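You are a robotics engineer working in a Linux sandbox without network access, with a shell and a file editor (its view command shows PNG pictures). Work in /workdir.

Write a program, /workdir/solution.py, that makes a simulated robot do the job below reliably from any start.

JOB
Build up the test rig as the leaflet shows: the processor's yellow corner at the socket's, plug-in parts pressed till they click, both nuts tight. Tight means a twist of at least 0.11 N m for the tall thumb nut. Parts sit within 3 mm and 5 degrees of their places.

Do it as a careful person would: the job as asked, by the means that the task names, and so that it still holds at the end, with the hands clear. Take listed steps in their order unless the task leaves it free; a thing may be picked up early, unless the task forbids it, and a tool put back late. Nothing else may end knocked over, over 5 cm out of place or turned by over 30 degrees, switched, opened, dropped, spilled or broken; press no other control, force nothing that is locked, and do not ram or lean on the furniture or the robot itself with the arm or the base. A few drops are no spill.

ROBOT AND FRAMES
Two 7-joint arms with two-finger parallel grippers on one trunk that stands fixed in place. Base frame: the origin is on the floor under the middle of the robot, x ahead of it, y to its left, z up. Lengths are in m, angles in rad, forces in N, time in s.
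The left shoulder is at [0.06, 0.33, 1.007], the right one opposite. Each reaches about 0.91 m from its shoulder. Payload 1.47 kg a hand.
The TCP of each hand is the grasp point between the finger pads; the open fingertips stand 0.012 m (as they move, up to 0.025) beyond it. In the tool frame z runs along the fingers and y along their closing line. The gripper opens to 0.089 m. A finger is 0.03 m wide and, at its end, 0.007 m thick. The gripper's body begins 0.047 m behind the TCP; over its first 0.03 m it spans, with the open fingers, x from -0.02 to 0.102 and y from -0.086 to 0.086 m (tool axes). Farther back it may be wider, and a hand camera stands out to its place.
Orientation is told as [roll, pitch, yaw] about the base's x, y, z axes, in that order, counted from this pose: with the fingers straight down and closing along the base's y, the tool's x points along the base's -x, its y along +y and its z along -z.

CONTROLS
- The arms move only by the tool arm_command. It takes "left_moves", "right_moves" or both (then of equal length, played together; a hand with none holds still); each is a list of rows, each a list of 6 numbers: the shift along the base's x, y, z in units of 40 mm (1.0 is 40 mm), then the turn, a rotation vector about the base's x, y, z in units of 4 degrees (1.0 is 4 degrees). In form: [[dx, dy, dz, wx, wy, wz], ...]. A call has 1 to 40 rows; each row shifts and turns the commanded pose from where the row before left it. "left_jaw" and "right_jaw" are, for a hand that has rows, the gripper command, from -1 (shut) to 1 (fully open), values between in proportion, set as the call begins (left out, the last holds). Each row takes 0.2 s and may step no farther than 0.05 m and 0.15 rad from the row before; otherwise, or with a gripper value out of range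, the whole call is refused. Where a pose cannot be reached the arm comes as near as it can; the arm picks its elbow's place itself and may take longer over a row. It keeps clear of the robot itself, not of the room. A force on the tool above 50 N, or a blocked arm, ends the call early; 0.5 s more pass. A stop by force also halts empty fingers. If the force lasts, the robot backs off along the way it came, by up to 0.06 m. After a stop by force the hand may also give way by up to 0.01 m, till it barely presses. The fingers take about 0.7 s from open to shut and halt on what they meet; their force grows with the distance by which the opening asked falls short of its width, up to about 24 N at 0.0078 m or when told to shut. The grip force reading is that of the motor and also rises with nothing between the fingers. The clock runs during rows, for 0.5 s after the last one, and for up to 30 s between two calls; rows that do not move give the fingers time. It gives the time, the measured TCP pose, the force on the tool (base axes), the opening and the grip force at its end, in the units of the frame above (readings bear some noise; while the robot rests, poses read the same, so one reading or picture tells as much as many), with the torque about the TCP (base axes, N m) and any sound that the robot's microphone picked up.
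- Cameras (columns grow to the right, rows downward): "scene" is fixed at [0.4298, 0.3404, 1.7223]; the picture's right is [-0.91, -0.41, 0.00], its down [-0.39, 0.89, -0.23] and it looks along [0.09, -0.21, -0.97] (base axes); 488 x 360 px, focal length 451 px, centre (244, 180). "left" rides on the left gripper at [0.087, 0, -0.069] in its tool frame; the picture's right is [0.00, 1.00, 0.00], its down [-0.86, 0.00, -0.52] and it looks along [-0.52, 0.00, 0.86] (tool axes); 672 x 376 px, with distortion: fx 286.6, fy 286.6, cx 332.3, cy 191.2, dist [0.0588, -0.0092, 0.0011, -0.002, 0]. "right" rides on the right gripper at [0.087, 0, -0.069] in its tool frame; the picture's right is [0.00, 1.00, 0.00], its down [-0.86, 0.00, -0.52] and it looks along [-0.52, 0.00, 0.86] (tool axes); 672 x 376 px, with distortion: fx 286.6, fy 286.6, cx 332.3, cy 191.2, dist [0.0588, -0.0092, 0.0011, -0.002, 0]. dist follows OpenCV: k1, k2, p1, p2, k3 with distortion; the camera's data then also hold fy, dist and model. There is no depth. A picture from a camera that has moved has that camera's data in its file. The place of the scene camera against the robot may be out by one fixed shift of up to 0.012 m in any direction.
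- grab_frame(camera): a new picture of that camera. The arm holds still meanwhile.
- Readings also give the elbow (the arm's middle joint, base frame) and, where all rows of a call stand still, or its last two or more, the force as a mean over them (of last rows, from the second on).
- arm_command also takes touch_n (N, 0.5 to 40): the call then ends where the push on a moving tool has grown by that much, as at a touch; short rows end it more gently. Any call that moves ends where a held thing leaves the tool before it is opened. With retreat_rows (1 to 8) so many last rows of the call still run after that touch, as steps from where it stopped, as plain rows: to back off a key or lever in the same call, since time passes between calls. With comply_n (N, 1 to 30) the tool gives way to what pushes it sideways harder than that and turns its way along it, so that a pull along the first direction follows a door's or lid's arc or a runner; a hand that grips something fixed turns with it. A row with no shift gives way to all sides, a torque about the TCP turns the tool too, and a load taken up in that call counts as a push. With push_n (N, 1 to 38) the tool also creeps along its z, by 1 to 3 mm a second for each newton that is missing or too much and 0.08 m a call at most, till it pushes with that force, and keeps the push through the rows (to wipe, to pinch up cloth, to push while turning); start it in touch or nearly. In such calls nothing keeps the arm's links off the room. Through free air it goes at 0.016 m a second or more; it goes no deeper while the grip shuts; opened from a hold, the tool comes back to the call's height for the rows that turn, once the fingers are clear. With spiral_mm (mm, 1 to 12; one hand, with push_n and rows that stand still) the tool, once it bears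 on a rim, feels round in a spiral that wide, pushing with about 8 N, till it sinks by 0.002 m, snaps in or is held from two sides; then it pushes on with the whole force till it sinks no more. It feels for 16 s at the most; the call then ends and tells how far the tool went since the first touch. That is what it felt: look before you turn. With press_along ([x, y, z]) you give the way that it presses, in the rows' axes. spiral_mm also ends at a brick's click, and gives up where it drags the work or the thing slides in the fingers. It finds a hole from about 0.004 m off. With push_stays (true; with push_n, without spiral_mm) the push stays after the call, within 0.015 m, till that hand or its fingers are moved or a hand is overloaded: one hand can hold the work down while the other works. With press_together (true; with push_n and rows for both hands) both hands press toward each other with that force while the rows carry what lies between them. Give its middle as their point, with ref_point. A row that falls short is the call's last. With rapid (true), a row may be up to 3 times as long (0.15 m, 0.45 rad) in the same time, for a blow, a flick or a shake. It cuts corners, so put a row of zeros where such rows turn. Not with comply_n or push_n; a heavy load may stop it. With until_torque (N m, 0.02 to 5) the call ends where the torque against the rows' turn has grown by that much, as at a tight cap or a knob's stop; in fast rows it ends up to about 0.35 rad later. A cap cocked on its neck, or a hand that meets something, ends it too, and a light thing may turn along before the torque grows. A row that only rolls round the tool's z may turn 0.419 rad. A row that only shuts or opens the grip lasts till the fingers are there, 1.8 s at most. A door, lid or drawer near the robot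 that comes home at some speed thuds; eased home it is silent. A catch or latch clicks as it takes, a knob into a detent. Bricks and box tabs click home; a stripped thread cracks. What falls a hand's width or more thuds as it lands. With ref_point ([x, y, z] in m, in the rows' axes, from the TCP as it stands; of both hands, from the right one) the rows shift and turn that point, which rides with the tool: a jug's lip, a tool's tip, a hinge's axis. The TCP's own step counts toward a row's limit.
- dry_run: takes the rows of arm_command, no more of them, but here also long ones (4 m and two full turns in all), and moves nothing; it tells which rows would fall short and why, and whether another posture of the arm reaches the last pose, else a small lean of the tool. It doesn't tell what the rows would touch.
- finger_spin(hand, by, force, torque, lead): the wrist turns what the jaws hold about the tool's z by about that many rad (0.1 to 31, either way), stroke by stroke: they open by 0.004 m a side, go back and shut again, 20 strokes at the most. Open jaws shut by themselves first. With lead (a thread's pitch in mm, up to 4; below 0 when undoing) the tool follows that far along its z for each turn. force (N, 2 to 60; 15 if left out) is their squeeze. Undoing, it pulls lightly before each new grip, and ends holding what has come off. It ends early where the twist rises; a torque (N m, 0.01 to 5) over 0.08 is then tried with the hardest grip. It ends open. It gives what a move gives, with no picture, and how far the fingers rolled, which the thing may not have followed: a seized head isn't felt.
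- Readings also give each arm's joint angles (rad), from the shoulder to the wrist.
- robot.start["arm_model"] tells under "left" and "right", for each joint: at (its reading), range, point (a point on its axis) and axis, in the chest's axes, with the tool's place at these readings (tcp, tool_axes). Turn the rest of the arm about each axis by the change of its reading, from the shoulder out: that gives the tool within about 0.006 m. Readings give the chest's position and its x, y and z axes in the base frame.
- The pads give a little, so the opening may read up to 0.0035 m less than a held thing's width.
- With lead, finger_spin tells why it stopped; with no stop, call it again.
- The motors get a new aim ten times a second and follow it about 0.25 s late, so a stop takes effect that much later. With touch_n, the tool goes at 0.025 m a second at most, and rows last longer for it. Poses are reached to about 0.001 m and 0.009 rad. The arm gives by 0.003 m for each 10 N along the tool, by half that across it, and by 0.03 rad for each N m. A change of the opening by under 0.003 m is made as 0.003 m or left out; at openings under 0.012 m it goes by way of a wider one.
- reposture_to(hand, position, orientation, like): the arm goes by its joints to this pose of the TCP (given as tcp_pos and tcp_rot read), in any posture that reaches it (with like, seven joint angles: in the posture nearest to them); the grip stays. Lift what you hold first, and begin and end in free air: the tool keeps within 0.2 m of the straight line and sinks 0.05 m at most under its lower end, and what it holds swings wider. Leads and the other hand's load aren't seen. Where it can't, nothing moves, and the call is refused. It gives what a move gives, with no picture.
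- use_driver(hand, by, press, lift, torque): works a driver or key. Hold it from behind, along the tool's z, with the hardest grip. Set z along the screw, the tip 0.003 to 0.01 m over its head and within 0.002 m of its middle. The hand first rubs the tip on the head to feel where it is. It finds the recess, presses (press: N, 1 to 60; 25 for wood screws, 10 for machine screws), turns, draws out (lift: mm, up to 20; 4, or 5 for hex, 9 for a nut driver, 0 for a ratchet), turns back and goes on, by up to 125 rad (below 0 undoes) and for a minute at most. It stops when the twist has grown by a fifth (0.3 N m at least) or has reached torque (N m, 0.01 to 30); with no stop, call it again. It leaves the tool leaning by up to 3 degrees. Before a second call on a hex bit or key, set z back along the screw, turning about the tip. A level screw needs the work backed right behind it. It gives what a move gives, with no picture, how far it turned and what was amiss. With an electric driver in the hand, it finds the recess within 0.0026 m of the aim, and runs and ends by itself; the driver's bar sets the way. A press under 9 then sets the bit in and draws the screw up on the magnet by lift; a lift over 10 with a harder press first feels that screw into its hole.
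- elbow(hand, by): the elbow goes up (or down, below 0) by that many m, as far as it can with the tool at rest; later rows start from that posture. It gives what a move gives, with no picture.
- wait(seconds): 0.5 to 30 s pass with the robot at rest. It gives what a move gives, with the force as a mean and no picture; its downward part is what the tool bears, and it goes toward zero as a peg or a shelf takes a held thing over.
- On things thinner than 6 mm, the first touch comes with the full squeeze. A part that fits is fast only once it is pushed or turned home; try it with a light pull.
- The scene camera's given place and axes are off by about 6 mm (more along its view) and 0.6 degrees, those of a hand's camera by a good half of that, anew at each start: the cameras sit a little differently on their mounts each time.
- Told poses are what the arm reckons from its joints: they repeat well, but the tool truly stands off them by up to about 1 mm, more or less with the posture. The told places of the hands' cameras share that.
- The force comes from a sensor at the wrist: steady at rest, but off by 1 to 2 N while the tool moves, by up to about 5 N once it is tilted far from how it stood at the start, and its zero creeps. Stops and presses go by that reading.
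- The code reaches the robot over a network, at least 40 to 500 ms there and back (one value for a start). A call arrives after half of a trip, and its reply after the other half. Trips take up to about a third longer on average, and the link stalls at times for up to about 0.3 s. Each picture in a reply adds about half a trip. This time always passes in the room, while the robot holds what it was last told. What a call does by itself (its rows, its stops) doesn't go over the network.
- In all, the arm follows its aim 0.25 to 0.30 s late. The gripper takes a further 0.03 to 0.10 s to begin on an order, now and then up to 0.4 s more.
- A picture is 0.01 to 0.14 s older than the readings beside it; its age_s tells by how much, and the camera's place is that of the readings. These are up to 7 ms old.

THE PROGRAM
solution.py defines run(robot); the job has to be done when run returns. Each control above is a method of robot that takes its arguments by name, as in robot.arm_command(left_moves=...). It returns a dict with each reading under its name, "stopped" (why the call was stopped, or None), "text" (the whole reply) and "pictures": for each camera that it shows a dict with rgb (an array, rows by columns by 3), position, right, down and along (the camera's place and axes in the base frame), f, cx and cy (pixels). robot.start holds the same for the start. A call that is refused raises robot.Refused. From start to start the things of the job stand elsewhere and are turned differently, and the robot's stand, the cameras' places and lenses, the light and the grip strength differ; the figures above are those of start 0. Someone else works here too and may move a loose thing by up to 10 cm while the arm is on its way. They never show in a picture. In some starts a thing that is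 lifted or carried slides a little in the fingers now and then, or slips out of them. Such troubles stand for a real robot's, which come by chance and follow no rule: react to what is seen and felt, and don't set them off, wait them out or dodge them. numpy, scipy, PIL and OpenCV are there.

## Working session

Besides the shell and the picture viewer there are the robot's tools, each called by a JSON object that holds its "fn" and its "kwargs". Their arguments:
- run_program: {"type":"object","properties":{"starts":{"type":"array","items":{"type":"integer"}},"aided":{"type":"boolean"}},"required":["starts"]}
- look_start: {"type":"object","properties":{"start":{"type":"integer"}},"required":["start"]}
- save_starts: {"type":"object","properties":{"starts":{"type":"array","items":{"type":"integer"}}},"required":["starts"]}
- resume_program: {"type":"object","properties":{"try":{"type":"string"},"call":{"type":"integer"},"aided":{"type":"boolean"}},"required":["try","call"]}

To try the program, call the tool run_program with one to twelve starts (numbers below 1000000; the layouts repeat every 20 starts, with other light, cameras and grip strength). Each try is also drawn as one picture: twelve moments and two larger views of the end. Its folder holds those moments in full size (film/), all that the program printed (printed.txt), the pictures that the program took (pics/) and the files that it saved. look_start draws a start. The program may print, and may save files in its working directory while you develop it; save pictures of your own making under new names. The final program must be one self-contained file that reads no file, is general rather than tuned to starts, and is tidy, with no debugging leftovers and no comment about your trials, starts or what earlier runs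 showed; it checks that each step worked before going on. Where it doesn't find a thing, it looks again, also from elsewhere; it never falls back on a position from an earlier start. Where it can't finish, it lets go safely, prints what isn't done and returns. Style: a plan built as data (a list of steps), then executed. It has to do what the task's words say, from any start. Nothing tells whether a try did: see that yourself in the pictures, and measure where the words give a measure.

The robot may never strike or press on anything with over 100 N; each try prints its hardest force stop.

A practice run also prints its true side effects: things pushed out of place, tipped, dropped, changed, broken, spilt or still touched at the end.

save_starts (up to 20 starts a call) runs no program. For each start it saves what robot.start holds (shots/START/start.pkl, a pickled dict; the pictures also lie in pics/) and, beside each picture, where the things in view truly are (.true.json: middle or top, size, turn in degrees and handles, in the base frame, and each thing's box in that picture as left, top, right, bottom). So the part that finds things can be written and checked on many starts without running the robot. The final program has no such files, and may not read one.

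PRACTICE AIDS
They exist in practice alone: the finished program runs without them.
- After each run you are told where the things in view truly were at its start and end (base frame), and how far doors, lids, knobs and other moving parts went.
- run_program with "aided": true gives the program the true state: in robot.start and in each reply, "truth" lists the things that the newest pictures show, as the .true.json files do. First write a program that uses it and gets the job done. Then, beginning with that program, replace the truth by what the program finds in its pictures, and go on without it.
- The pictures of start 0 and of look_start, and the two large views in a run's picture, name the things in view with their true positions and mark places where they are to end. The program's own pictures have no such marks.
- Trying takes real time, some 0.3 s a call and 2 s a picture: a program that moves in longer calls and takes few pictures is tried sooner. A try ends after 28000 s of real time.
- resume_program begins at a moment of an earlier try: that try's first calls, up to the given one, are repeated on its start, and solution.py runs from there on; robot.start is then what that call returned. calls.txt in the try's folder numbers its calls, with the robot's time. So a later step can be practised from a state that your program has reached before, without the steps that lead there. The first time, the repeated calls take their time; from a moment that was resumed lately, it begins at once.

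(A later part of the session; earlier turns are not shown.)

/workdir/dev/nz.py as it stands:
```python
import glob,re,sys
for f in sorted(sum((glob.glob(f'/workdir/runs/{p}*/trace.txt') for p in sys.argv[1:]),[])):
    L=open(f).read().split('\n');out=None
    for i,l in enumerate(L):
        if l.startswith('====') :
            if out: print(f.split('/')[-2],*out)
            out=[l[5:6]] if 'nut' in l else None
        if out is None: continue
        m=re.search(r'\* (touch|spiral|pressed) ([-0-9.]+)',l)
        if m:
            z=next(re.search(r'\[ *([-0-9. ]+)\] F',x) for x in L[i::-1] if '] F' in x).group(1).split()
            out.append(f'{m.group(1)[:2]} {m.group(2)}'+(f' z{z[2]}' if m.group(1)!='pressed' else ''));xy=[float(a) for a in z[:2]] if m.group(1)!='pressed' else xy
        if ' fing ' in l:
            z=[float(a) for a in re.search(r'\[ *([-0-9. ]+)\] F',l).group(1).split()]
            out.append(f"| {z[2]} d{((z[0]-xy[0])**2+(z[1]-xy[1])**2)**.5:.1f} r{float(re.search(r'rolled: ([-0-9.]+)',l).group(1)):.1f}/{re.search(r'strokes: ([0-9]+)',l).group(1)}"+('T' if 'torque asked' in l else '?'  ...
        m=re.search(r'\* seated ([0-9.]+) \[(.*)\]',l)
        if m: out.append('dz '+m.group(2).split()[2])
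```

{"fn": "run_program", "kwargs": {"starts": [41,30,12], "aided": true}}

```text
start 41: the program ran to its end; ended at 751 s after 235 calls; force stops 0; side effects: none; picture: runs/035_start41/film.png
truly, at the start (base frame, m): test rig middle [0.465, -0.035, 0.76], turned -90.0 degrees; test processor middle [0.31, -0.186, 0.76], turned -92.0 degrees; processor cooler middle [0.407, -0.24, 0.752], turned 102.0 degrees; memory module middle [0.433, 0.181, 0.765], turned -177.0 degrees; memory module middle [0.475, 0.183, 0.765], turned -177.0 degrees; graphics card middle [0.568, 0.187, 0.783], turned -87.0 degrees; network card middle [0.514, 0.218, 0.778], turned -87.0 degrees; flash drive middle [0.522, 0.138, 0.788], turned -87.0 degrees; round beeper middle [0.332, 0.22, 0.758], turned -87.0 degrees; start module middle [0.335, 0.14, 0.759], turned -87.0 degrees; code display middle [0.379, 0.222, 0.765], turned -87.0 degrees; clock module middle [0.383, 0.142, 0.765], turned -87.0 degrees; square heat sink middle [0.498, -0.213, 0.747], turned 92.0 degrees; long heat sink middle [0.629, -0.093, 0.746], turned 45.0 degrees; tall thumb nut middle [0.288, -0.236, 0.764], turned 88.0 degrees; tall thumb nut middle [0.324, -0.273, 0.764], turned 88.0 degrees
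truly, at the end (base frame, m): test rig middle [0.465, -0.035, 0.76], turned -90.0 degrees; processor cooler middle [0.429, -0.022, 0.779], turned 90.0 degrees; memory module middle [0.433, 0.181, 0.765], turned -177.0 degrees; memory module middle [0.475, 0.183, 0.765], turned -177.0 degrees; graphics card middle [0.568, 0.187, 0.783], turned -87.0 degrees; network card middle [0.514, 0.218, 0.778], turned -87.0 degrees; flash drive middle [0.522, 0.138, 0.788], turned -87.0 degrees; round beeper middle [0.332, 0.22, 0.758], turned -87.0 degrees; start module middle [0.335, 0.14, 0.759], turned -87.0 degrees; code display middle [0.379, 0.222, 0.765], turned -87.0 degrees; clock module middle [0.383, 0.142, 0.765], turned -87.0 degrees; square heat sink middle [0.52, -0.057, 0.767], turned 90.0 degrees; long heat sink middle [0.48, -0.023, 0.769], turned 90.0 degrees; tall thumb nut middle [0.429, 0.019, 0.787], turned 109.0 degrees; tall thumb nut middle [0.429, -0.065, 0.787], turned 106.0 degrees; cooler fan middle [0.297, 0.011, 0.746], turned -15.0 degrees
Stopped at the fan: until. Not done: fan, first memory module, second memory module, clock module, code display, start module, beeper, graphics card, network card, flash drive.
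cpu 95

start 30: the program ran to its end; ended at 710 s after 239 calls; force stops 0; side effects: none; picture: runs/035_start30/film.png
truly, at the start (base frame, m): test rig middle [0.549, -0.035, 0.76], turned -89.0 degrees; test processor middle [0.372, -0.196, 0.76], turned -86.0 degrees; processor cooler middle [0.481, -0.234, 0.752], turned 97.0 degrees; memory module middle [0.495, 0.177, 0.765], turned -180.0 degrees; memory module middle [0.537, 0.177, 0.765], turned -180.0 degrees; graphics card middle [0.629, 0.177, 0.783], turned -90.0 degrees; network card middle [0.577, 0.211, 0.778], turned -90.0 degrees; flash drive middle [0.582, 0.13, 0.788], turned -90.0 degrees; round beeper middle [0.395, 0.22, 0.758], turned -90.0 degrees; start module middle [0.395, 0.14, 0.759], turned -90.0 degrees; code display middle [0.443, 0.22, 0.765], turned -90.0 degrees; clock module middle [0.443, 0.14, 0.765], turned -90.0 degrees; square heat sink middle [0.563, -0.221, 0.747], turned -16.0 degrees; long heat sink middle [0.732, -0.26, 0.746], turned -79.0 degrees; tall thumb nut middle [0.356, -0.248, 0.764], turned 94.0 degrees; tall thumb nut middle [0.397, -0.282, 0.764], turned 94.0 degrees
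truly, at the end (base frame, m): test rig middle [0.549, -0.036, 0.76], turned -89.0 degrees; test processor middle [0.513, -0.024, 0.765], turned -89.0 degrees; processor cooler middle [0.513, -0.023, 0.779], turned 91.0 degrees; memory module middle [0.495, 0.177, 0.765], turned -180.0 degrees; memory module middle [0.537, 0.177, 0.765], turned -180.0 degrees; graphics card middle [0.629, 0.177, 0.783], turned -90.0 degrees; network card middle [0.577, 0.211, 0.778], turned -90.0 degrees; flash drive middle [0.582, 0.13, 0.788], turned -90.0 degrees; clock module middle [0.443, 0.14, 0.765], turned -90.0 degrees; square heat sink middle [0.604, -0.057, 0.767], turned -89.0 degrees; long heat sink middle [0.563, -0.023, 0.769], turned 91.0 degrees; tall thumb nut middle [0.512, 0.018, 0.787], turned -72.0 degrees; tall thumb nut middle [0.513, -0.066, 0.787], turned 63.0 degrees; cooler fan middle [0.641, -0.202, 0.746], turned -19.0 degrees; processor holder middle [0.374, -0.23, 0.749], turned -85.0 degrees; steel thumb nut middle [0.585, 0.54, 0.747], turned 90.0 degrees
Stopped at the fan: until. Not done: fan, first memory module, second memory module, clock module, code display, start module, beeper, graphics card, network card, flash drive.
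cpu 77

start 12: the program ran to its end; ended at 755 s after 242 calls; force stops 0; side effects: none; picture: runs/035_start12/film.png
truly, at the start (base frame, m): test rig middle [0.565, 0.015, 0.76], turned -90.0 degrees; test processor middle [0.433, -0.137, 0.76], turned -90.0 degrees; processor cooler middle [0.625, -0.185, 0.752], turned 137.0 degrees; memory module middle [0.506, 0.23, 0.765], turned -173.0 degrees; memory module middle [0.548, 0.235, 0.765], turned -173.0 degrees; graphics card middle [0.64, 0.246, 0.783], turned -83.0 degrees; network card middle [0.584, 0.273, 0.778], turned -83.0 degrees; flash drive middle [0.598, 0.193, 0.788], turned -83.0 degrees; round beeper middle [0.402, 0.262, 0.758], turned -83.0 degrees; start module middle [0.411, 0.182, 0.759], turned -83.0 degrees; code display middle [0.449, 0.267, 0.765], turned -83.0 degrees; clock module middle [0.459, 0.188, 0.765], turned -83.0 degrees; square heat sink middle [0.734, -0.026, 0.747], turned 148.0 degrees; long heat sink middle [0.521, -0.159, 0.746], turned 47.0 degrees; tall thumb nut middle [0.413, -0.188, 0.764], turned 90.0 degrees; tall thumb nut middle [0.451, -0.224, 0.764], turned 90.0 degrees
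truly, at the end (base frame, m): test rig middle [0.565, 0.015, 0.76], turned -90.0 degrees; processor cooler middle [0.529, 0.026, 0.779], turned -90.0 degrees; memory module middle [0.506, 0.23, 0.765], turned -173.0 degrees; memory module middle [0.548, 0.235, 0.765], turned -173.0 degrees; graphics card middle [0.64, 0.246, 0.783], turned -83.0 degrees; network card middle [0.584, 0.273, 0.778], turned -83.0 degrees; flash drive middle [0.598, 0.193, 0.788], turned -83.0 degrees; start module middle [0.411, 0.182, 0.759], turned -83.0 degrees; clock module middle [0.459, 0.188, 0.765], turned -83.0 degrees; square heat sink middle [0.62, -0.007, 0.767], turned -180.0 degrees; long heat sink middle [0.58, 0.027, 0.769], turned 90.0 degrees; tall thumb nut middle [0.529, 0.069, 0.787], turned -25.0 degrees; tall thumb nut middle [0.529, -0.015, 0.787], turned -26.0 degrees; cooler fan middle [0.733, -0.186, 0.746], turned 79.0 degrees; card holder middle [0.526, 0.233, 0.748], turned -83.0 degrees; processor holder middle [0.432, -0.175, 0.749], turned -90.0 degrees
Stopped at the fan: until. Not done: fan, first memory module, second memory module, clock module, code display, start module, beeper, graphics card, network card, flash drive.
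cpu 79
```

```bash
cd /workdir; python dev/nz.py 035; grep -h " fing " runs/035_start*/trace.txt | grep "0.19" | cut -c1-250; grep -h "heard" runs/035_start*/trace.txt | grep -v click | cut -c1-200 | head
```

```text
035_start12 4 to 3.47 z823.8 | 823.3 d0.4 r11.0/5 | 821.0 d0.5 r11.0/5 | 820.7 d0.7 r11.0/5 | 820.2 d0.8 r5.2/4T | 820.3 d0.8 r0.0/2T pr -0.03 dz -0.75
035_start30 4 to 3.39 z822.8 | 821.3 d1.1 r11.0/5 | 820.6 d0.9 r11.0/5 | 820.6 d1.2 r11.0/5 | 820.6 d1.5 r5.4/4T | 820.6 d1.9 r0.0/2T pr 1.19 dz -0.51
035_start41 4 to 4.24 z821.9 | 821.4 d0.4 r11.0/5 | 819.6 d0.7 r11.0/5 | 820.6 d0.2 r11.0/5 | 820.9 d0.6 r5.1/4T | 820.9 d0.4 r0.0/2T pr 3.24 dz -0.59
198 520s fing r {'by': 0.6, 'force': 15, 'torque': 0.19, 'lead': 0.7} [528.7  68.8 820.3] F [ 0.4 -0.1  0.3] w 26.0 fingers rolled: 0.017 | strokes: 2 | stopped: the twist at the wrist rose to the torque asked for
233 738s fing r {'by': 0.6, 'force': 15, 'torque': 0.19, 'lead': 0.7} [529.4 -15.9 820.8] F [ 0.4 -0.3  0.3] w 26.0 fingers rolled: 0.017 | strokes: 2 | stopped: the twist at the wrist rose to the torque asked for
190 489s fing r {'by': 0.6, 'force': 15, 'torque': 0.19, 'lead': 0.7} [512.8  16.9 820.6] F [-0.5  0.2 -0.4] w 25.8 fingers rolled: 0.017 | strokes: 2 | stopped: the twist at the wrist rose to the torque asked for
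229 695s fing r {'by': 0.6, 'force': 15, 'torque': 0.19, 'lead': 0.7} [513.5 -65.1 822.1] F [-0.4  0.3 -0.1] w 25.8 fingers rolled: 0.017 | strokes: 2 | stopped: the twist at the wrist rose to the torque asked for
190 516s fing r {'by': 0.6, 'force': 15, 'torque': 0.19, 'lead': 0.7} [428.   20.  820.9] F [-0.5  0.6  0. ] w 26.0 fingers rolled: 0.017 | strokes: 2 | stopped: the twist at the wrist rose to the torque asked for
226 735s fing r {'by': 0.6, 'force': 15, 'torque': 0.19, 'lead': 0.7} [427.7 -63.9 820.1] F [-0.4  0.7  0. ] w 26.0 fingers rolled: 0.017 | strokes: 2 | stopped: the twist at the wrist rose to the torque asked for
77 170s arm_ l {'push_n': 20} [579.5  26.3 788.9] F [-3.9  2.3 22.4] w 12.0 heard: snap
104 213s arm_ r {'push_n': 20} [619.8  -9.5 791. ] F [-3.9 -1.8 21.3] w 28.1 heard: snap
79 166s arm_ r {'push_n': 20} [563.4 -23.  789.1] F [-3.6 -1.9 21.8] w 12.2 heard: snap
104 202s arm_ r {'push_n': 20} [604.4 -56.5 789.6] F [-3.6 -1.8 21.6] w 28.1 heard: snap
75 170s arm_ l {'push_n': 20} [480.1 -22.  790.2] F [-5.5  5.3 22.9] w 12.0 heard: snap
103 221s arm_ r {'push_n': 20} [518.1 -56.2 789. ] F [-3.7 -1.1 22.2] w 27.9 heard: snap
```

```bash
cd /workdir; cat src/a_geom.py src/b_arm.py src/c_shapes.py src/d_models.py
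```

```text
"""Builds up the test rig of the leaflet with two arms and their hand cameras.

Lengths are in mm and poses are 4 x 4 matrices; metres appear only in calls to the robot.
"""
from dataclasses import dataclass, field, replace

import cv2
import numpy as np
from scipy.ndimage import distance_transform_edt
from scipy.optimize import least_squares
from scipy.spatial.transform import Rotation

# ---------------------------------------------------------------- geometry

DEG = np.pi / 180
UP = np.array([0.0, 0.0, 1.0])
TABLE_Z = 740.0


class Trouble(Exception):
    """A step did not go as it should, and may be tried again."""


class Refusal(Trouble):
    """The robot refused a call and did not move."""


class Shortfall(Trouble):
    """An arm could not get as far as it was told."""


class Impasse(Exception):
    """A step cannot be done."""


def rotation(vector):
    return cv2.Rodrigues(np.asarray(vector, float))[0]


def rotation_vector(matrix):
    return Rotation.from_matrix(matrix[:3, :3]).as_rotvec()


def frame(place=(0, 0, 0), axes=np.eye(3)):
    pose = np.eye(4)
    pose[:3, :3], pose[:3, 3] = axes, place
    return pose


def at(x=0.0, y=0.0, z=0.0, yaw=0.0):
    return frame((x, y, z), rotation(UP * yaw * DEG))


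def turned(x=0.0, y=0.0, z=0.0):
    return frame(axes=rotation(np.array([x, y, z]) * DEG))


def twist(six):
    return frame(six[:3], rotation(six[3:6]))


def untwist(pose):
    return np.r_[pose[:3, 3], rotation_vector(pose)]


def inverse(pose):
    return np.linalg.inv(pose)


def apply(pose, points):
    return np.asarray(points, float) @ pose[:3, :3].T + pose[:3, 3]


def shifted(pose, by):
    return frame(pose[:3, 3] + by, pose[:3, :3])


def raised(pose, height):
    return shifted(pose, UP * height)


def gap(pose, goal):
    """Shift and turn, in base axes, that lead from one pose to another."""
    return goal[:3, 3] - pose[:3, 3], rotation_vector(goal[:3, :3] @ pose[:3, :3].T)


def length(vector):
    return float(np.linalg.norm(vector))


def unit(vector):
    return vector / length(vector)


def heading(pose):
    return np.arctan2(pose[1, 0], pose[0, 0]) / DEG


def angle_between(pose, other):
    return length(gap(pose, other)[1]) / DEG


def is_close(pose, other, shift, angle):
    return length(gap(pose, other)[0]) < shift and angle_between(pose, other) < angle


def wrap(angle, period=2 * np.pi):
    return (angle + period / 2) % period - period / 2


FINGERS_DOWN = frame(axes=np.diag([-1.0, 1.0, -1.0]))


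def tool_pose(place, yaw=0.0, lean=0.0):
    """Fingers down; a lean about the closing line lifts the camera's side."""
    return at(*place, yaw=yaw) @ FINGERS_DOWN @ turned(y=lean)


def lean_of(tool):
    return np.arctan2(tool[2, 0], -tool[2, 2]) / DEG


# ---------------------------------------------------------------- arms

CAMERA_MOUNT = frame((87, 0, -69), np.array([[0, 1, 0], [-0.8563, 0, -0.5165], [-0.5165, 0, 0.8563]]).T)
FULL_OPENING = 88.9
STILL = [0.0] * 6


class Kinematics:
    """Elbow-up postures of one arm, from the joint model that the robot gives."""

    def __init__(self, model, chest):
        self.zero = np.array(model["at"])
        self.limits = np.array(model["range"])
        self.points = apply(chest, np.array(model["point"]) * 1000)
        self.axes = np.array(model["axis"]) @ chest[:3, :3].T
        self.axes /= np.linalg.norm(self.axes, axis=1, keepdims=True)
        self.tool = chest @ frame(np.array(model["tcp"]) * 1000,
                                  Rotation.from_matrix(np.array(model["tool_axes"]).T).as_matrix())
        self.shoulder = self.points[0]
        self.other_shoulder = self.shoulder[:2] * (1, -1) + (20, 70 * np.sign(self.shoulder[1]))  # its inner end
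        self.mirror = np.sign(self.axes[0, 2])

    def forward(self, angles):
        """The tool's pose and the joints' points and axes."""
        chain, points, axes = np.eye(4), [], []
        for point, axis, change in zip(self.points, self.axes, angles - self.zero):
            points.append(apply(chain, point))
            axes.append(chain[:3, :3] @ axis)
            turn = rotation(axis * change)
            chain = chain @ frame(point - turn @ point, turn)
        return chain @ self.tool, np.array(points), np.array(axes)

    def posture(self, goal):
        """Joint angles for a tool pose, or None if it is out of comfortable reach."""
        wrist = apply(goal, (0, 0, -247)) - self.shoulder
        hand, camera = apply(goal, [(0, 0, -90), (105, 0, -90)])[:, :2] - self.other_shoulder
        if length(wrist) > 730 or wrist[0] < 130 or length(hand) < 165 or length(camera) < 100:
            return None
        angles, free = self.first_guess(goal, np.arctan2(wrist[1], wrist[0])), [0, 1, 3, 4, 5, 6]
        for _ in range(30):
            pose, points, axes = self.forward(angles)
            shift, turn = gap(pose, goal)
            error = np.r_[shift / 300, turn]
            if length(error) < 1e-3:
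                angles[6] = wrap(angles[6])
                return angles if self.margin(angles) > 0 else None
            jacobian = np.c_[np.cross(axes, pose[:3, 3] - points) / 300, axes][free].T
            step = jacobian.T @ np.linalg.solve(jacobian @ jacobian.T + 1e-3 * np.eye(6), error)
            angles[free] += step / max(1, np.abs(step).max() / 0.5)
        return None

    def first_guess(self, goal, bearing):
        """A half-stretched arm whose three wrist joints, one by one, turn the tool toward the goal."""
        angles = np.array([self.mirror * bearing, 0.2, 0, 1.7, 0, 1.3, 0])
        for joint, column in ((4, 2), (5, 2), (6, 0)):
            pose, _, axes = self.forward(angles)
            now, wanted = np.cross(axes[joint], pose[:3, column]), np.cross(axes[joint], goal[:3, column])
            angles[joint] += np.arctan2(np.cross(now, wanted) @ axes[joint], now @ wanted)
        return angles

    def margin(self, angles):
        """How far, in rad, a posture is from a joint's end and from a straight elbow."""
        room = np.minimum(angles - self.limits[:, 0], self.limits[:, 1] - angles)
        return min(np.delete(room, 3).min() - 0.15, room[3] - 0.06, angles[3] - 0.62)


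def rows_between(pose, goal, step):
    shift, turn = gap(pose, goal)
    count = int(np.ceil(max(length(shift) / step, length(turn) / 0.12, 1)))
    return [list(np.r_[shift / 40, turn / (4 * DEG)] / count)] * count


class Arm:
    def __init__(self, link, side):
        start = link.robot.start
        chest = frame(np.array(start["chest position"]) * 1000, np.array(start["chest axes"]).T)
        self.link, self.side, self.other = link, side, None
        self.kinematics = Kinematics(start["arm_model"][side], chest)
        self.outward = 1 if side == "left" else -1
        self.parking = tool_pose((330, 480 * self.outward, 1000), -90 * self.outward)
        self.mount, self.balance, self.aim = CAMERA_MOUNT, np.ones(3), self.pose

    def reading(self, name):
        return np.array(self.link.reply[f"{self.side}_{name}"], float)

    @property
    def pose(self):
        turn = Rotation.from_euler("xyz", self.reading("tcp_rot")).as_matrix()
        return frame(self.reading("tcp_pos") * 1000, turn) @ FINGERS_DOWN

    @property
    def opening(self):
        return float(self.reading("width")) * 1000

    def reaches(self, pose):
        return self.kinematics.posture(pose) is not None

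    def is_near(self, pose):
        """Whether a pose is reached without much change of the present posture."""
        return self.reaches(pose) and np.abs(self.kinematics.posture(pose) - self.reading("joint angles")).max() < 1.3

    def look(self):
        picture = self.link.robot.grab_frame(camera=self.side)["pictures"][self.side]
        return View(picture, self.pose, self.opening, self.mount, self.balance)

    def even_out(self, view, places, percentile):
        """Sets the camera's gains so that the table, at places that are mostly bare, looks neutral."""
        pixels = view.project(places[None])
        gains = TABLE_GREY / np.percentile(view.sample(pixels)[view.shows(pixels)], percentile, axis=0)
        self.balance = self.balance * gains
        view.image *= np.float32(gains)

    def rows_to(self, goal, step):
        """Rows from the motors' aim, which is reckoned from earlier rows and drawn toward the readings."""
        shift, turn = gap(self.aim, self.pose)
        pull = 0.3 if length(shift) < 2.5 and length(turn) < DEG else 1
        return rows_between(frame(self.aim[:3, 3] + pull * shift, rotation(pull * turn) @ self.aim[:3, :3]), goal, step)

    def command(self, rows, **options):
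        """Plays rows; returns why they were stopped, or None."""
        return self.link.call("arm_command", **{f"{self.side}_moves": rows}, **options)["stopped"]

    def is_at(self, goal):
        return is_close(self.pose, goal, 4, 2)

    def move(self, goal, step=25.0):
        """A straight move through free air."""
        for _ in range(2):
            stopped = self.command(self.rows_to(goal, step) + [STILL])
            self.aim = self.pose if stopped else goal
            if stopped:
                raise Trouble(stopped)
            if self.is_at(goal):
                return
        raise Shortfall(f"the {self.side} arm fell short")

    def settle(self, goal, tip):
        """Repeats a short move till a point that rides with the tool is over its goal."""
        for _ in range(4):
            if length((apply(goal, tip) - apply(self.pose, tip)) * (1, 1, 0.3)) < 0.45:
                return
            self.move(goal, 10)

    def feel(self, goal, force=3.0, step=5.0, back=UP):
        """A slow move that ends at a touch; returns how far it stayed short of the goal, along `back`."""
        stopped = self.command(self.rows_to(goal, step), touch_n=force)
        short = gap(goal, self.pose)[0] @ back
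        self.aim = shifted(goal, back * short if stopped else 0)
        return short

    def approach(self, goal, back=UP):
        """A move down among the things on the table."""
        if self.feel(goal, 5, 12, back) > 3:
            raise Trouble("the hand met something")

    def push(self, force, rows=(STILL,) * 8, **options):
        """Presses down, aiming a little at the shoulder because the arm gives outward."""
        inward = (self.kinematics.shoulder - self.pose[:3, 3]) * (1, 1, 0)
        self.command(list(rows), push_n=force, press_along=list(unit(0.3 * unit(inward) - UP)), **options)
        self.aim = self.pose

    def wiggle(self):
        """Works the tool to and fro along its pads under a light push."""
        along = self.pose[:3, 0] * 0.5 / 40
        self.push(5, [[*along * way, 0, 0, 0.08 * turn] for way, turn in zip(
            np.repeat([1, -1, 1], [5, 10, 5]), np.tile(np.repeat([1, -1, 1], [1, 2, 1]), 5) * 3)])

    def swing_to(self, goal):
        """A move by the joints into the elbow-up posture, or by rows along that way."""
        angles = self.kinematics.posture(goal)
        if angles is None:
            raise Trouble(f"a pose is out of the {self.side} arm's reach")
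        told = Rotation.from_matrix((goal @ FINGERS_DOWN @ turned(0.002, 0.002))[:3, :3]).as_euler("xyz")  # off gimbal lock
        try:
            stopped = self.link.call("reposture_to", hand=self.side, position=list(goal[:3, 3] / 1000),
                                     orientation=list(told), like=list(angles))["stopped"]
        except Refusal:
            way = [self.kinematics.forward(between)[0] for between in np.linspace(self.reading("joint angles"), angles, 4)]
            for pose in way[1:-1]:
                self.move(raised(pose, max(0, goal[2, 3] - pose[2, 3])))
            stopped = None
        self.aim = self.pose
        if stopped:
            raise Trouble(stopped)
        if not self.is_at(goal):
            self.move(goal)

    def sag(self, goal):
        """How far a swing to the goal would sink under its lower end."""
        start, end = self.reading("joint angles"), self.kinematics.posture(goal)
        if end is None:
            return 0.0
        heights = [self.kinematics.forward(angles)[0][2, 3] for angles in np.linspace(start, end, 7)]
        return min(heights[0], heights[-1]) - min(heights)

    def grip(self, opening):
        self.command([STILL], **{f"{self.side}_jaw": float(np.clip(2 * opening / FULL_OPENING - 1, -1, 1))})


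class Link:
    """The robot and its newest readings."""

    def __init__(self, robot):
        self.robot, self.reply, self.clicks = robot, robot.start, 0

    def call(self, control, **arguments):
        try:
            self.reply = getattr(self.robot, control)(**arguments)
        except self.robot.Refused as refusal:
            raise Refusal(f"{control} was refused: {refusal}") from None
        self.clicks += any(line.startswith("heard") and "snap" in line for line in self.reply["text"].splitlines())
        if "left the tool" in (self.reply["stopped"] or ""):
            raise Trouble("it slipped out of the fingers")
        return self.reply


# ---------------------------------------------------------------- shapes


class Prism:
    """A convex outline, listed anticlockwise, drawn out along x, y or z."""

    def __init__(self, outline, span, colour, axis=2):
        order = np.roll([0, 1, 2], axis + 1)
        outline = np.array(outline, float)
        count = len(outline)
        sides = np.roll(outline, -1, 0) - outline
        outward = np.c_[sides[:, 1], -sides[:, 0], np.zeros(count)] / np.hypot(*sides.T)[:, None]
        self.colour = np.array(colour, float)
        self.corners = np.vstack([np.c_[outline, np.full(count, end)] for end in span])[:, order]
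        self.normals = np.vstack([outward, -UP, UP])[:, order]
        self.offsets = (self.normals @ self.corners.T).max(1)
        self.edges = []  # two corners and the two faces that meet there
        for k in range(count):
            after = (k + 1) % count
            self.edges += [(k, after, k, count), (k + count, after + count, k, count + 1),
                           (k, k + count, k, (k - 1) % count)]


def box(xs, ys, zs, colour):
    return Prism([(xs[0], ys[0]), (xs[1], ys[0]), (xs[1], ys[1]), (xs[0], ys[1])], zs, colour)


def block(x, y, size_x, size_y, zs, colour):
    return box((x - size_x / 2, x + size_x / 2), (y - size_y / 2, y + size_y / 2), zs, colour)


def disc(a, b, diameter, span, colour, axis=2, sides=16):
    angles = (np.arange(sides) + 0.5) * 2 * np.pi / sides
    radius = diameter / (1 + np.cos(np.pi / sides))
    return Prism(np.c_[a + radius * np.cos(angles), b + radius * np.sin(angles)], span, colour, axis)


def rim(x, y, size_x, size_y, wall, zs, colour):
    return [prism for side in (-0.5, 0.5) for prism in (
        block(x + side * (size_x - wall), y, wall, size_y, zs, colour),
        block(x, y + side * (size_y - wall), size_x, wall, zs, colour))]


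class Shape:
    """Prisms, with points strewn along their edges."""

    def __init__(self, prisms, spacing=1.5, shades=(), side_light=0.55):
        self.prisms = [*prisms, *shades]  # shades only darken; they have no edges
        self.side_light = side_light
        self.vertices = np.vstack([prism.corners for prism in prisms])
        self.low, self.high = self.vertices.min(0), self.vertices.max(0)
        self.middle = (self.low + self.high) / 2
        self.corners = np.array([(x, y, z) for x in (self.low[0], self.high[0])
                                 for y in (self.low[1], self.high[1]) for z in (self.low[2], self.high[2])])
        samples = []
        for prism in prisms:
            for a, b, first, second in prism.edges:
                run = prism.corners[b] - prism.corners[a]
                count = int(length(run) / spacing + 0.7)
                samples += [(prism.corners[a] + run * (k + 0.5) / count, run / length(run),
                             prism.normals[first], prism.normals[second]) for k in range(count)]
        self.points, self.tangents, *self.faces = np.array(samples).transpose(1, 0, 2)


@dataclass(eq=False)
class Thing:
    name: str
    shape: Shape
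    pose: np.ndarray = None
    on: object = None  # the thing or the arm that bears it; None for the table
    lost: bool = False  # it is not known where it is
    stray: bool = False  # it may lie anyhow and on anything
    views: list = ()  # those in which a stray part was found
    in_tool: np.ndarray = None  # its pose in the frame of the tool that holds it
    misses: tuple = ()  # the grips by which it did not come up
    setbacks: int = 0  # how often something has gone wrong since it was taken

    @property
    def middle(self):
        return apply(self.pose, self.shape.middle)

    @property
    def vertices(self):
        return apply(self.pose, self.shape.vertices)


def on_table(shape, pose):
    """The pose at the height at which the shape touches the table."""
    return raised(pose, TABLE_Z - apply(pose, shape.vertices)[:, 2].min())


# ---------------------------------------------------------------- models

FINGER_GREY = (45, 45, 45)


def finger_plate(half, end, ys):
    outline = [(end, 2.5 - half), (end, half - 2.5), (end - 2.5, half), (-40, half), (-40, -half), (end - 2.5, -half)]
    return Prism(outline, ys, FINGER_GREY, axis=1)


FINGER = Shape([finger_plate(15.8, 0.2, (2, 7)), finger_plate(15.1, -0.8, (0.2, 2)),
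                Prism([(-8, -4.5), (-8, 4.5), (-11, 7.3), (-45, 7.3), (-45, -7.3), (-11, -4.5)], (7, 14), FINGER_GREY, axis=1)])
KNUCKLE = Shape([Prism([(3, -42), (3, -75), (48, -75), (19, -42), (11, -39)], (-15, 15), FINGER_GREY, axis=0)])


def finger_reach(opening):
    """How far the fingertips stand beyond the TCP."""
    return np.sqrt(50 ** 2 - (opening / 2 - 10.7) ** 2) - 24.9


def fingers(tool, opening):
    """Both fingers, then both knuckles."""
    return [Thing("finger", shape, tool @ turned(z=turn) @ at(0, opening / 2, finger_reach(opening)))
            for shape in (FINGER, KNUCKLE) for turn in (0, 180)]


BLACK, HOLE, WHITE, STEEL = (68, 70, 74), (15, 15, 18), (228, 226, 220), (165, 165, 167)
YELLOW, BRASS, GOLD = (230, 188, 68), (195, 158, 64), (200, 178, 105)
PINK, POCKET = (178, 134, 148), (135, 98, 110)
BOARD_TOP = 17.4


def slot(x, y, size_x, size_y, top, colour, inside):
    return [block(x, y, size_x, size_y, (BOARD_TOP, top), colour),
            block(x, y, size_x - 4.2, size_y - 4.2, (top, top + 0.1), inside)]


def seat_rim(x, y, size_x, size_y):
    return [*rim(x, y, size_x, size_y, 1.5, (BOARD_TOP, 22.3), (66, 66, 70)),
            block(x, y, size_x - 3, size_y - 3, (BOARD_TOP, 19.6), (80, 81, 86))]


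def plug(thickness, half, notch=None):
    """A dark tongue with gold contacts, in two pieces if it is keyed."""
    spans = [(-half, half)] if notch is None else [(-half, notch - 0.9), (notch + 0.9, half)]
    return [box((-thickness / 2 - proud, thickness / 2 + proud), (first + inset, last - inset), zs, colour)
            for first, last in spans for proud, inset, zs, colour in ((0, 0, (0, 8), (62, 64, 60)), (0.05, 0.6, (1, 5.8), GOLD))]


def socket_corner(sx, sy):
    colour = YELLOW if (sx, sy) == (-1, 1) else WHITE
    return [block(-36 + 22.25 * sx, 12 + 18 * sy, 3.1, 11.6, (22.3, 25.6), colour),
            block(-36 + 18 * sx, 12 + 22.25 * sy, 11.6, 3.1, (22.3, 25.6), colour)]


SIGNS = [(-1, -1), (-1, 1), (1, -1), (1, 1)]
RIG = Shape([
    block(0, 0, 236, 210, (0, 6.7), (85, 89, 98)), block(0, 0, 220.4, 190, (16, BOARD_TOP), (60, 84, 68)),
    *[disc(105 * sx, 90 * sy, 5.1, (BOARD_TOP, 18.7), WHITE, sides=8) for sx, sy in SIGNS],
    block(-36, 12, 48.8, 48.8, (BOARD_TOP, 22.3), WHITE), block(-36, 12, 35.7, 35.7, (22.3, 22.4), (95, 85, 70)),
    *[prism for signs in SIGNS for prism in socket_corner(*signs)],
    *[prism for y in (-30, 54) for prism in (disc(-36, y, 8.5, (BOARD_TOP, 26.4), STEEL, sides=6),
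                                              disc(-36, y, 3.9, (26.4, 39), STEEL, sides=8))],
    *seat_rim(15, 12, 16.9, 53), *seat_rim(55, -22, 33.2, 33.2),
    *slot(99, 18, 8, 91.4, 27.9, WHITE, (130, 130, 120)), *slot(60, 54, 8, 28, 27.9, WHITE, (130, 130, 120)),
    *slot(66, -73, 8, 26.4, 25.9, BLACK, HOLE),
    *slot(-30, -62, 139.8, 8, 25.9, BLACK, HOLE), *slot(-30, -84, 139.8, 8, 25.9, BLACK, HOLE),
    *slot(-96, 72, 9, 16.4, 26.8, BLACK, HOLE), *slot(-96, 38, 10.8, 14.4, 26.8, (195, 82, 80), (80, 18, 18)),
    *slot(-96, 3, 9, 22.4, 26.8, (126, 88, 162), (45, 20, 65)),
    *slot(-96, -36, 9, 19.4, 26.8, (75, 115, 205), (20, 35, 80)),
    *[block(x, 87, 17.1, 15, (BOARD_TOP, 30.5), (170, 170, 175)) for x in range(-61, 12, 24)],
    *[disc(31, y, 4.8, (BOARD_TOP, 23.7), (122, 122, 126), sides=8) for y in range(7, 71, 9)]], 2.5, side_light=0.33)

HOLDER = Shape([block(0, 0, 289.2, 159, (0, 8), PINK), *[block(*pocket, (8, 14.2), POCKET) for pocket in (
    (-120.3, 43, 10.6, 19.2), (-120.3, -37, 12.2, 17.3), (-70.3, 43, 10.7, 25.2), (-70.3, -37, 10.7, 22.3),
    (-20.1, 0, 10.1, 142.7), (21.9, 0, 10.1, 142.7), (68.1, -47, 10.1, 29.3), (68.1, 38, 10.1, 30.9),
    (120, 6, 10.1, 94.5))]], 2.5, side_light=0.45)
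PEGS = ((-20.3, -50.8), (18, -86.9))
TRAY = Shape([box((-36.5, 37), (-103, 27.2), (0, 8), PINK), block(0, 0, 36.5, 36.5, (8, 18), PINK),
              *[disc(*peg, 3.5, (8, 18), PINK, sides=6) for peg in PEGS]], 2.5, side_light=0.4)

EASEL = Shape([Prism([(0, -3), (278, 157), (0, 200)], (-214, 214), WHITE, axis=1)], 10)
LEAFLET_FOOT = Shape([block(23, 0, 76, 420, (0, 65), (205, 205, 205)), *[  # its lowest row of pictures, seen from above
    block(23, y, 48, 52, (65, 66), (grey, grey, grey)) for y, grey in ((152, 115), (50, 115), (-50, 65), (-150, 50))]], 10)

LONG_SINK = Shape([block(0, 0, 11.8, 48.2, (0, 3.6), BRASS),
                   *[block(0, 3.9 * k, 11.8, 1.4, (3.6, 18), BRASS) for k in range(-6, 7)]],
                  shades=[block(0, 0, 2, 46, (3.6, 14), (40, 28, 8))], side_light=0.45)
SQUARE_SINK = Shape([block(0, 0, 28, 28, (0, 2.8), (35, 75, 145)),
                     *[block(x, y, 1.8, 1.8, (2.8, 14.8), (70, 135, 225))
                       for x in np.linspace(-13.15, 13.15, 8) for y in np.linspace(-13.15, 13.15, 8)]], 2.0, side_light=0.3)
PROCESSOR = Shape([block(0, 0, 40.3, 40.3, (0, 2.5), (55, 85, 64)), block(0, 0, 35.4, 35.4, (2.5, 4.6), (175, 175, 175)),
                   Prism([(-17.1, 17.1), (-17.1, 5.2), (-5.2, 17.1)], (4.6, 4.7), YELLOW)])
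COOLER = Shape([block(0, 0, 19.3, 103.5, (0, 2.8), (215, 215, 215)), block(0, 0, 55, 55, (0, 20), (155, 155, 158)),
                *[disc(0, y, 6.6, (2.8, 2.9), (80, 80, 80), sides=12) for y in (-42, 42)],
                *rim(0, 0, 55.2, 55.2, 2.2, (20, 23.7), (65, 65, 70))])
NUT = Shape([disc(0, 0, 12.7, (0, 22.7), (200, 120, 42)), disc(0, 0, 17.8, (22.7, 32.7), (190, 148, 58)),
             disc(0, 0, 5.1, (32.7, 32.8), (25, 15, 5), sides=8)], 1.2)
FAN = Shape([Prism([(25, -22.2), (25, 22.2), (22.2, 25), (-22.2, 25), (-25, 22.2), (-25, -22.2), (-22.2, -25), (22.2, -25)],
                   (0, 11.5), (64, 63, 64)),
             disc(0, 0, 20.1, (11.5, 11.6), (195, 120, 82)), disc(0, 0, 16, (11.5, 11.65), (66, 65, 68)),
             *[disc(20.2 * sx, 20.2 * sy, 2.7, (-0.1, 11.6), HOLE, sides=8) for sx, sy in SIGNS],
             disc(0, 0, 20.1, (-0.1, 0), (195, 120, 82)),
             block(0, 0, 2, 46, (-0.15, 0), (64, 63, 64)), block(0, 0, 46, 2, (-0.15, 0), (64, 63, 64))],
            shades=[disc(0, 0, 44, (-0.05, 11.55), (115, 62, 34))])
MEMORY = Shape([*plug(1.4, 66.5), block(0, 0, 5.7, 132.4, (7.2, 34), (195, 45, 45)),
                *[block(0, 58.3 - 6 * k, 6.6, 3.1, (22.4, 34.1), (84, 70, 72)) for k in range(5)]])
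BEEPER = Shape([*plug(2.5, 5.3), disc(0, 0, 13.2, (8, 21.3), (57, 57, 61)),
                disc(0, 0, 2.1, (21.3, 21.4), WHITE, sides=8)], 1.2)
STARTER = Shape([*plug(4, 4.4), block(0, 0, 13.9, 13.9, (8, 19.4), (222, 212, 207)),
                 disc(0, 0, 9.5, (19.4, 22.3), (228, 82, 78))], 1.2)
DISPLAY = Shape([*plug(2.5, 8.6, -3), block(0, 0, 1.7, 25.6, (7.5, 34.6), (106, 70, 145)),
                 box((-4.9, -0.8), (-9.7, 9.7), (14.3, 29.4), (55, 60, 62))], 1.2)
CLOCK = Shape([*plug(2.5, 7.1, 2.5), block(0, 0, 1.7, 23.7, (7.3, 35.4), (80, 100, 180)),
               disc(0, 22, 19.4, (-5, -1.7), (205, 175, 182), axis=0)], 1.2)
GRAPHICS = Shape([*plug(1.6, 43, 31.1), box((-0.8, 0.8), (-74.6, 61.9), (7.7, 64.2), (72, 70, 74)),
                  box((-11.9, 3.1), (61.7, 62.4), (8.4, 69.3), STEEL), box((-4.8, -0.8), (-65.4, 47.8), (14, 59.7), (175, 177, 182)),
                  box((-11.8, -4.8), (-67.5, 49.8), (11.1, 59.9), (80, 82, 92)),
                  disc(-10.9, 35.7, 42.6, (-11.9, -11.8), (30, 30, 32), axis=0),
                  disc(-10.9, 35.7, 15.5, (-12, -11.8), (80, 160, 100), axis=0)], 2.0)
NETWORK = Shape([*plug(1.6, 11.4, -2.8), box((-0.8, 0.8), (-36, 25.9), (8, 52.2), (68, 108, 76)),
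                 box((-12.9, 3.3), (25.9, 26.5), (8.6, 59.9), STEEL), box((-12.8, -0.8), (8, 25.9), (22.5, 37.6), STEEL),
                 box((-1.9, -0.8), (-18.4, -4.1), (21.9, 35.2), (55, 55, 58))])
FLASH = Shape([*plug(1.4, 10.3, -5.4), block(0, 0, 4.6, 21.5, (7, 80), (222, 122, 48)),
               block(-2.35, 0, 0.1, 15.7, (20.5, 72.1), (50, 50, 55))])
```

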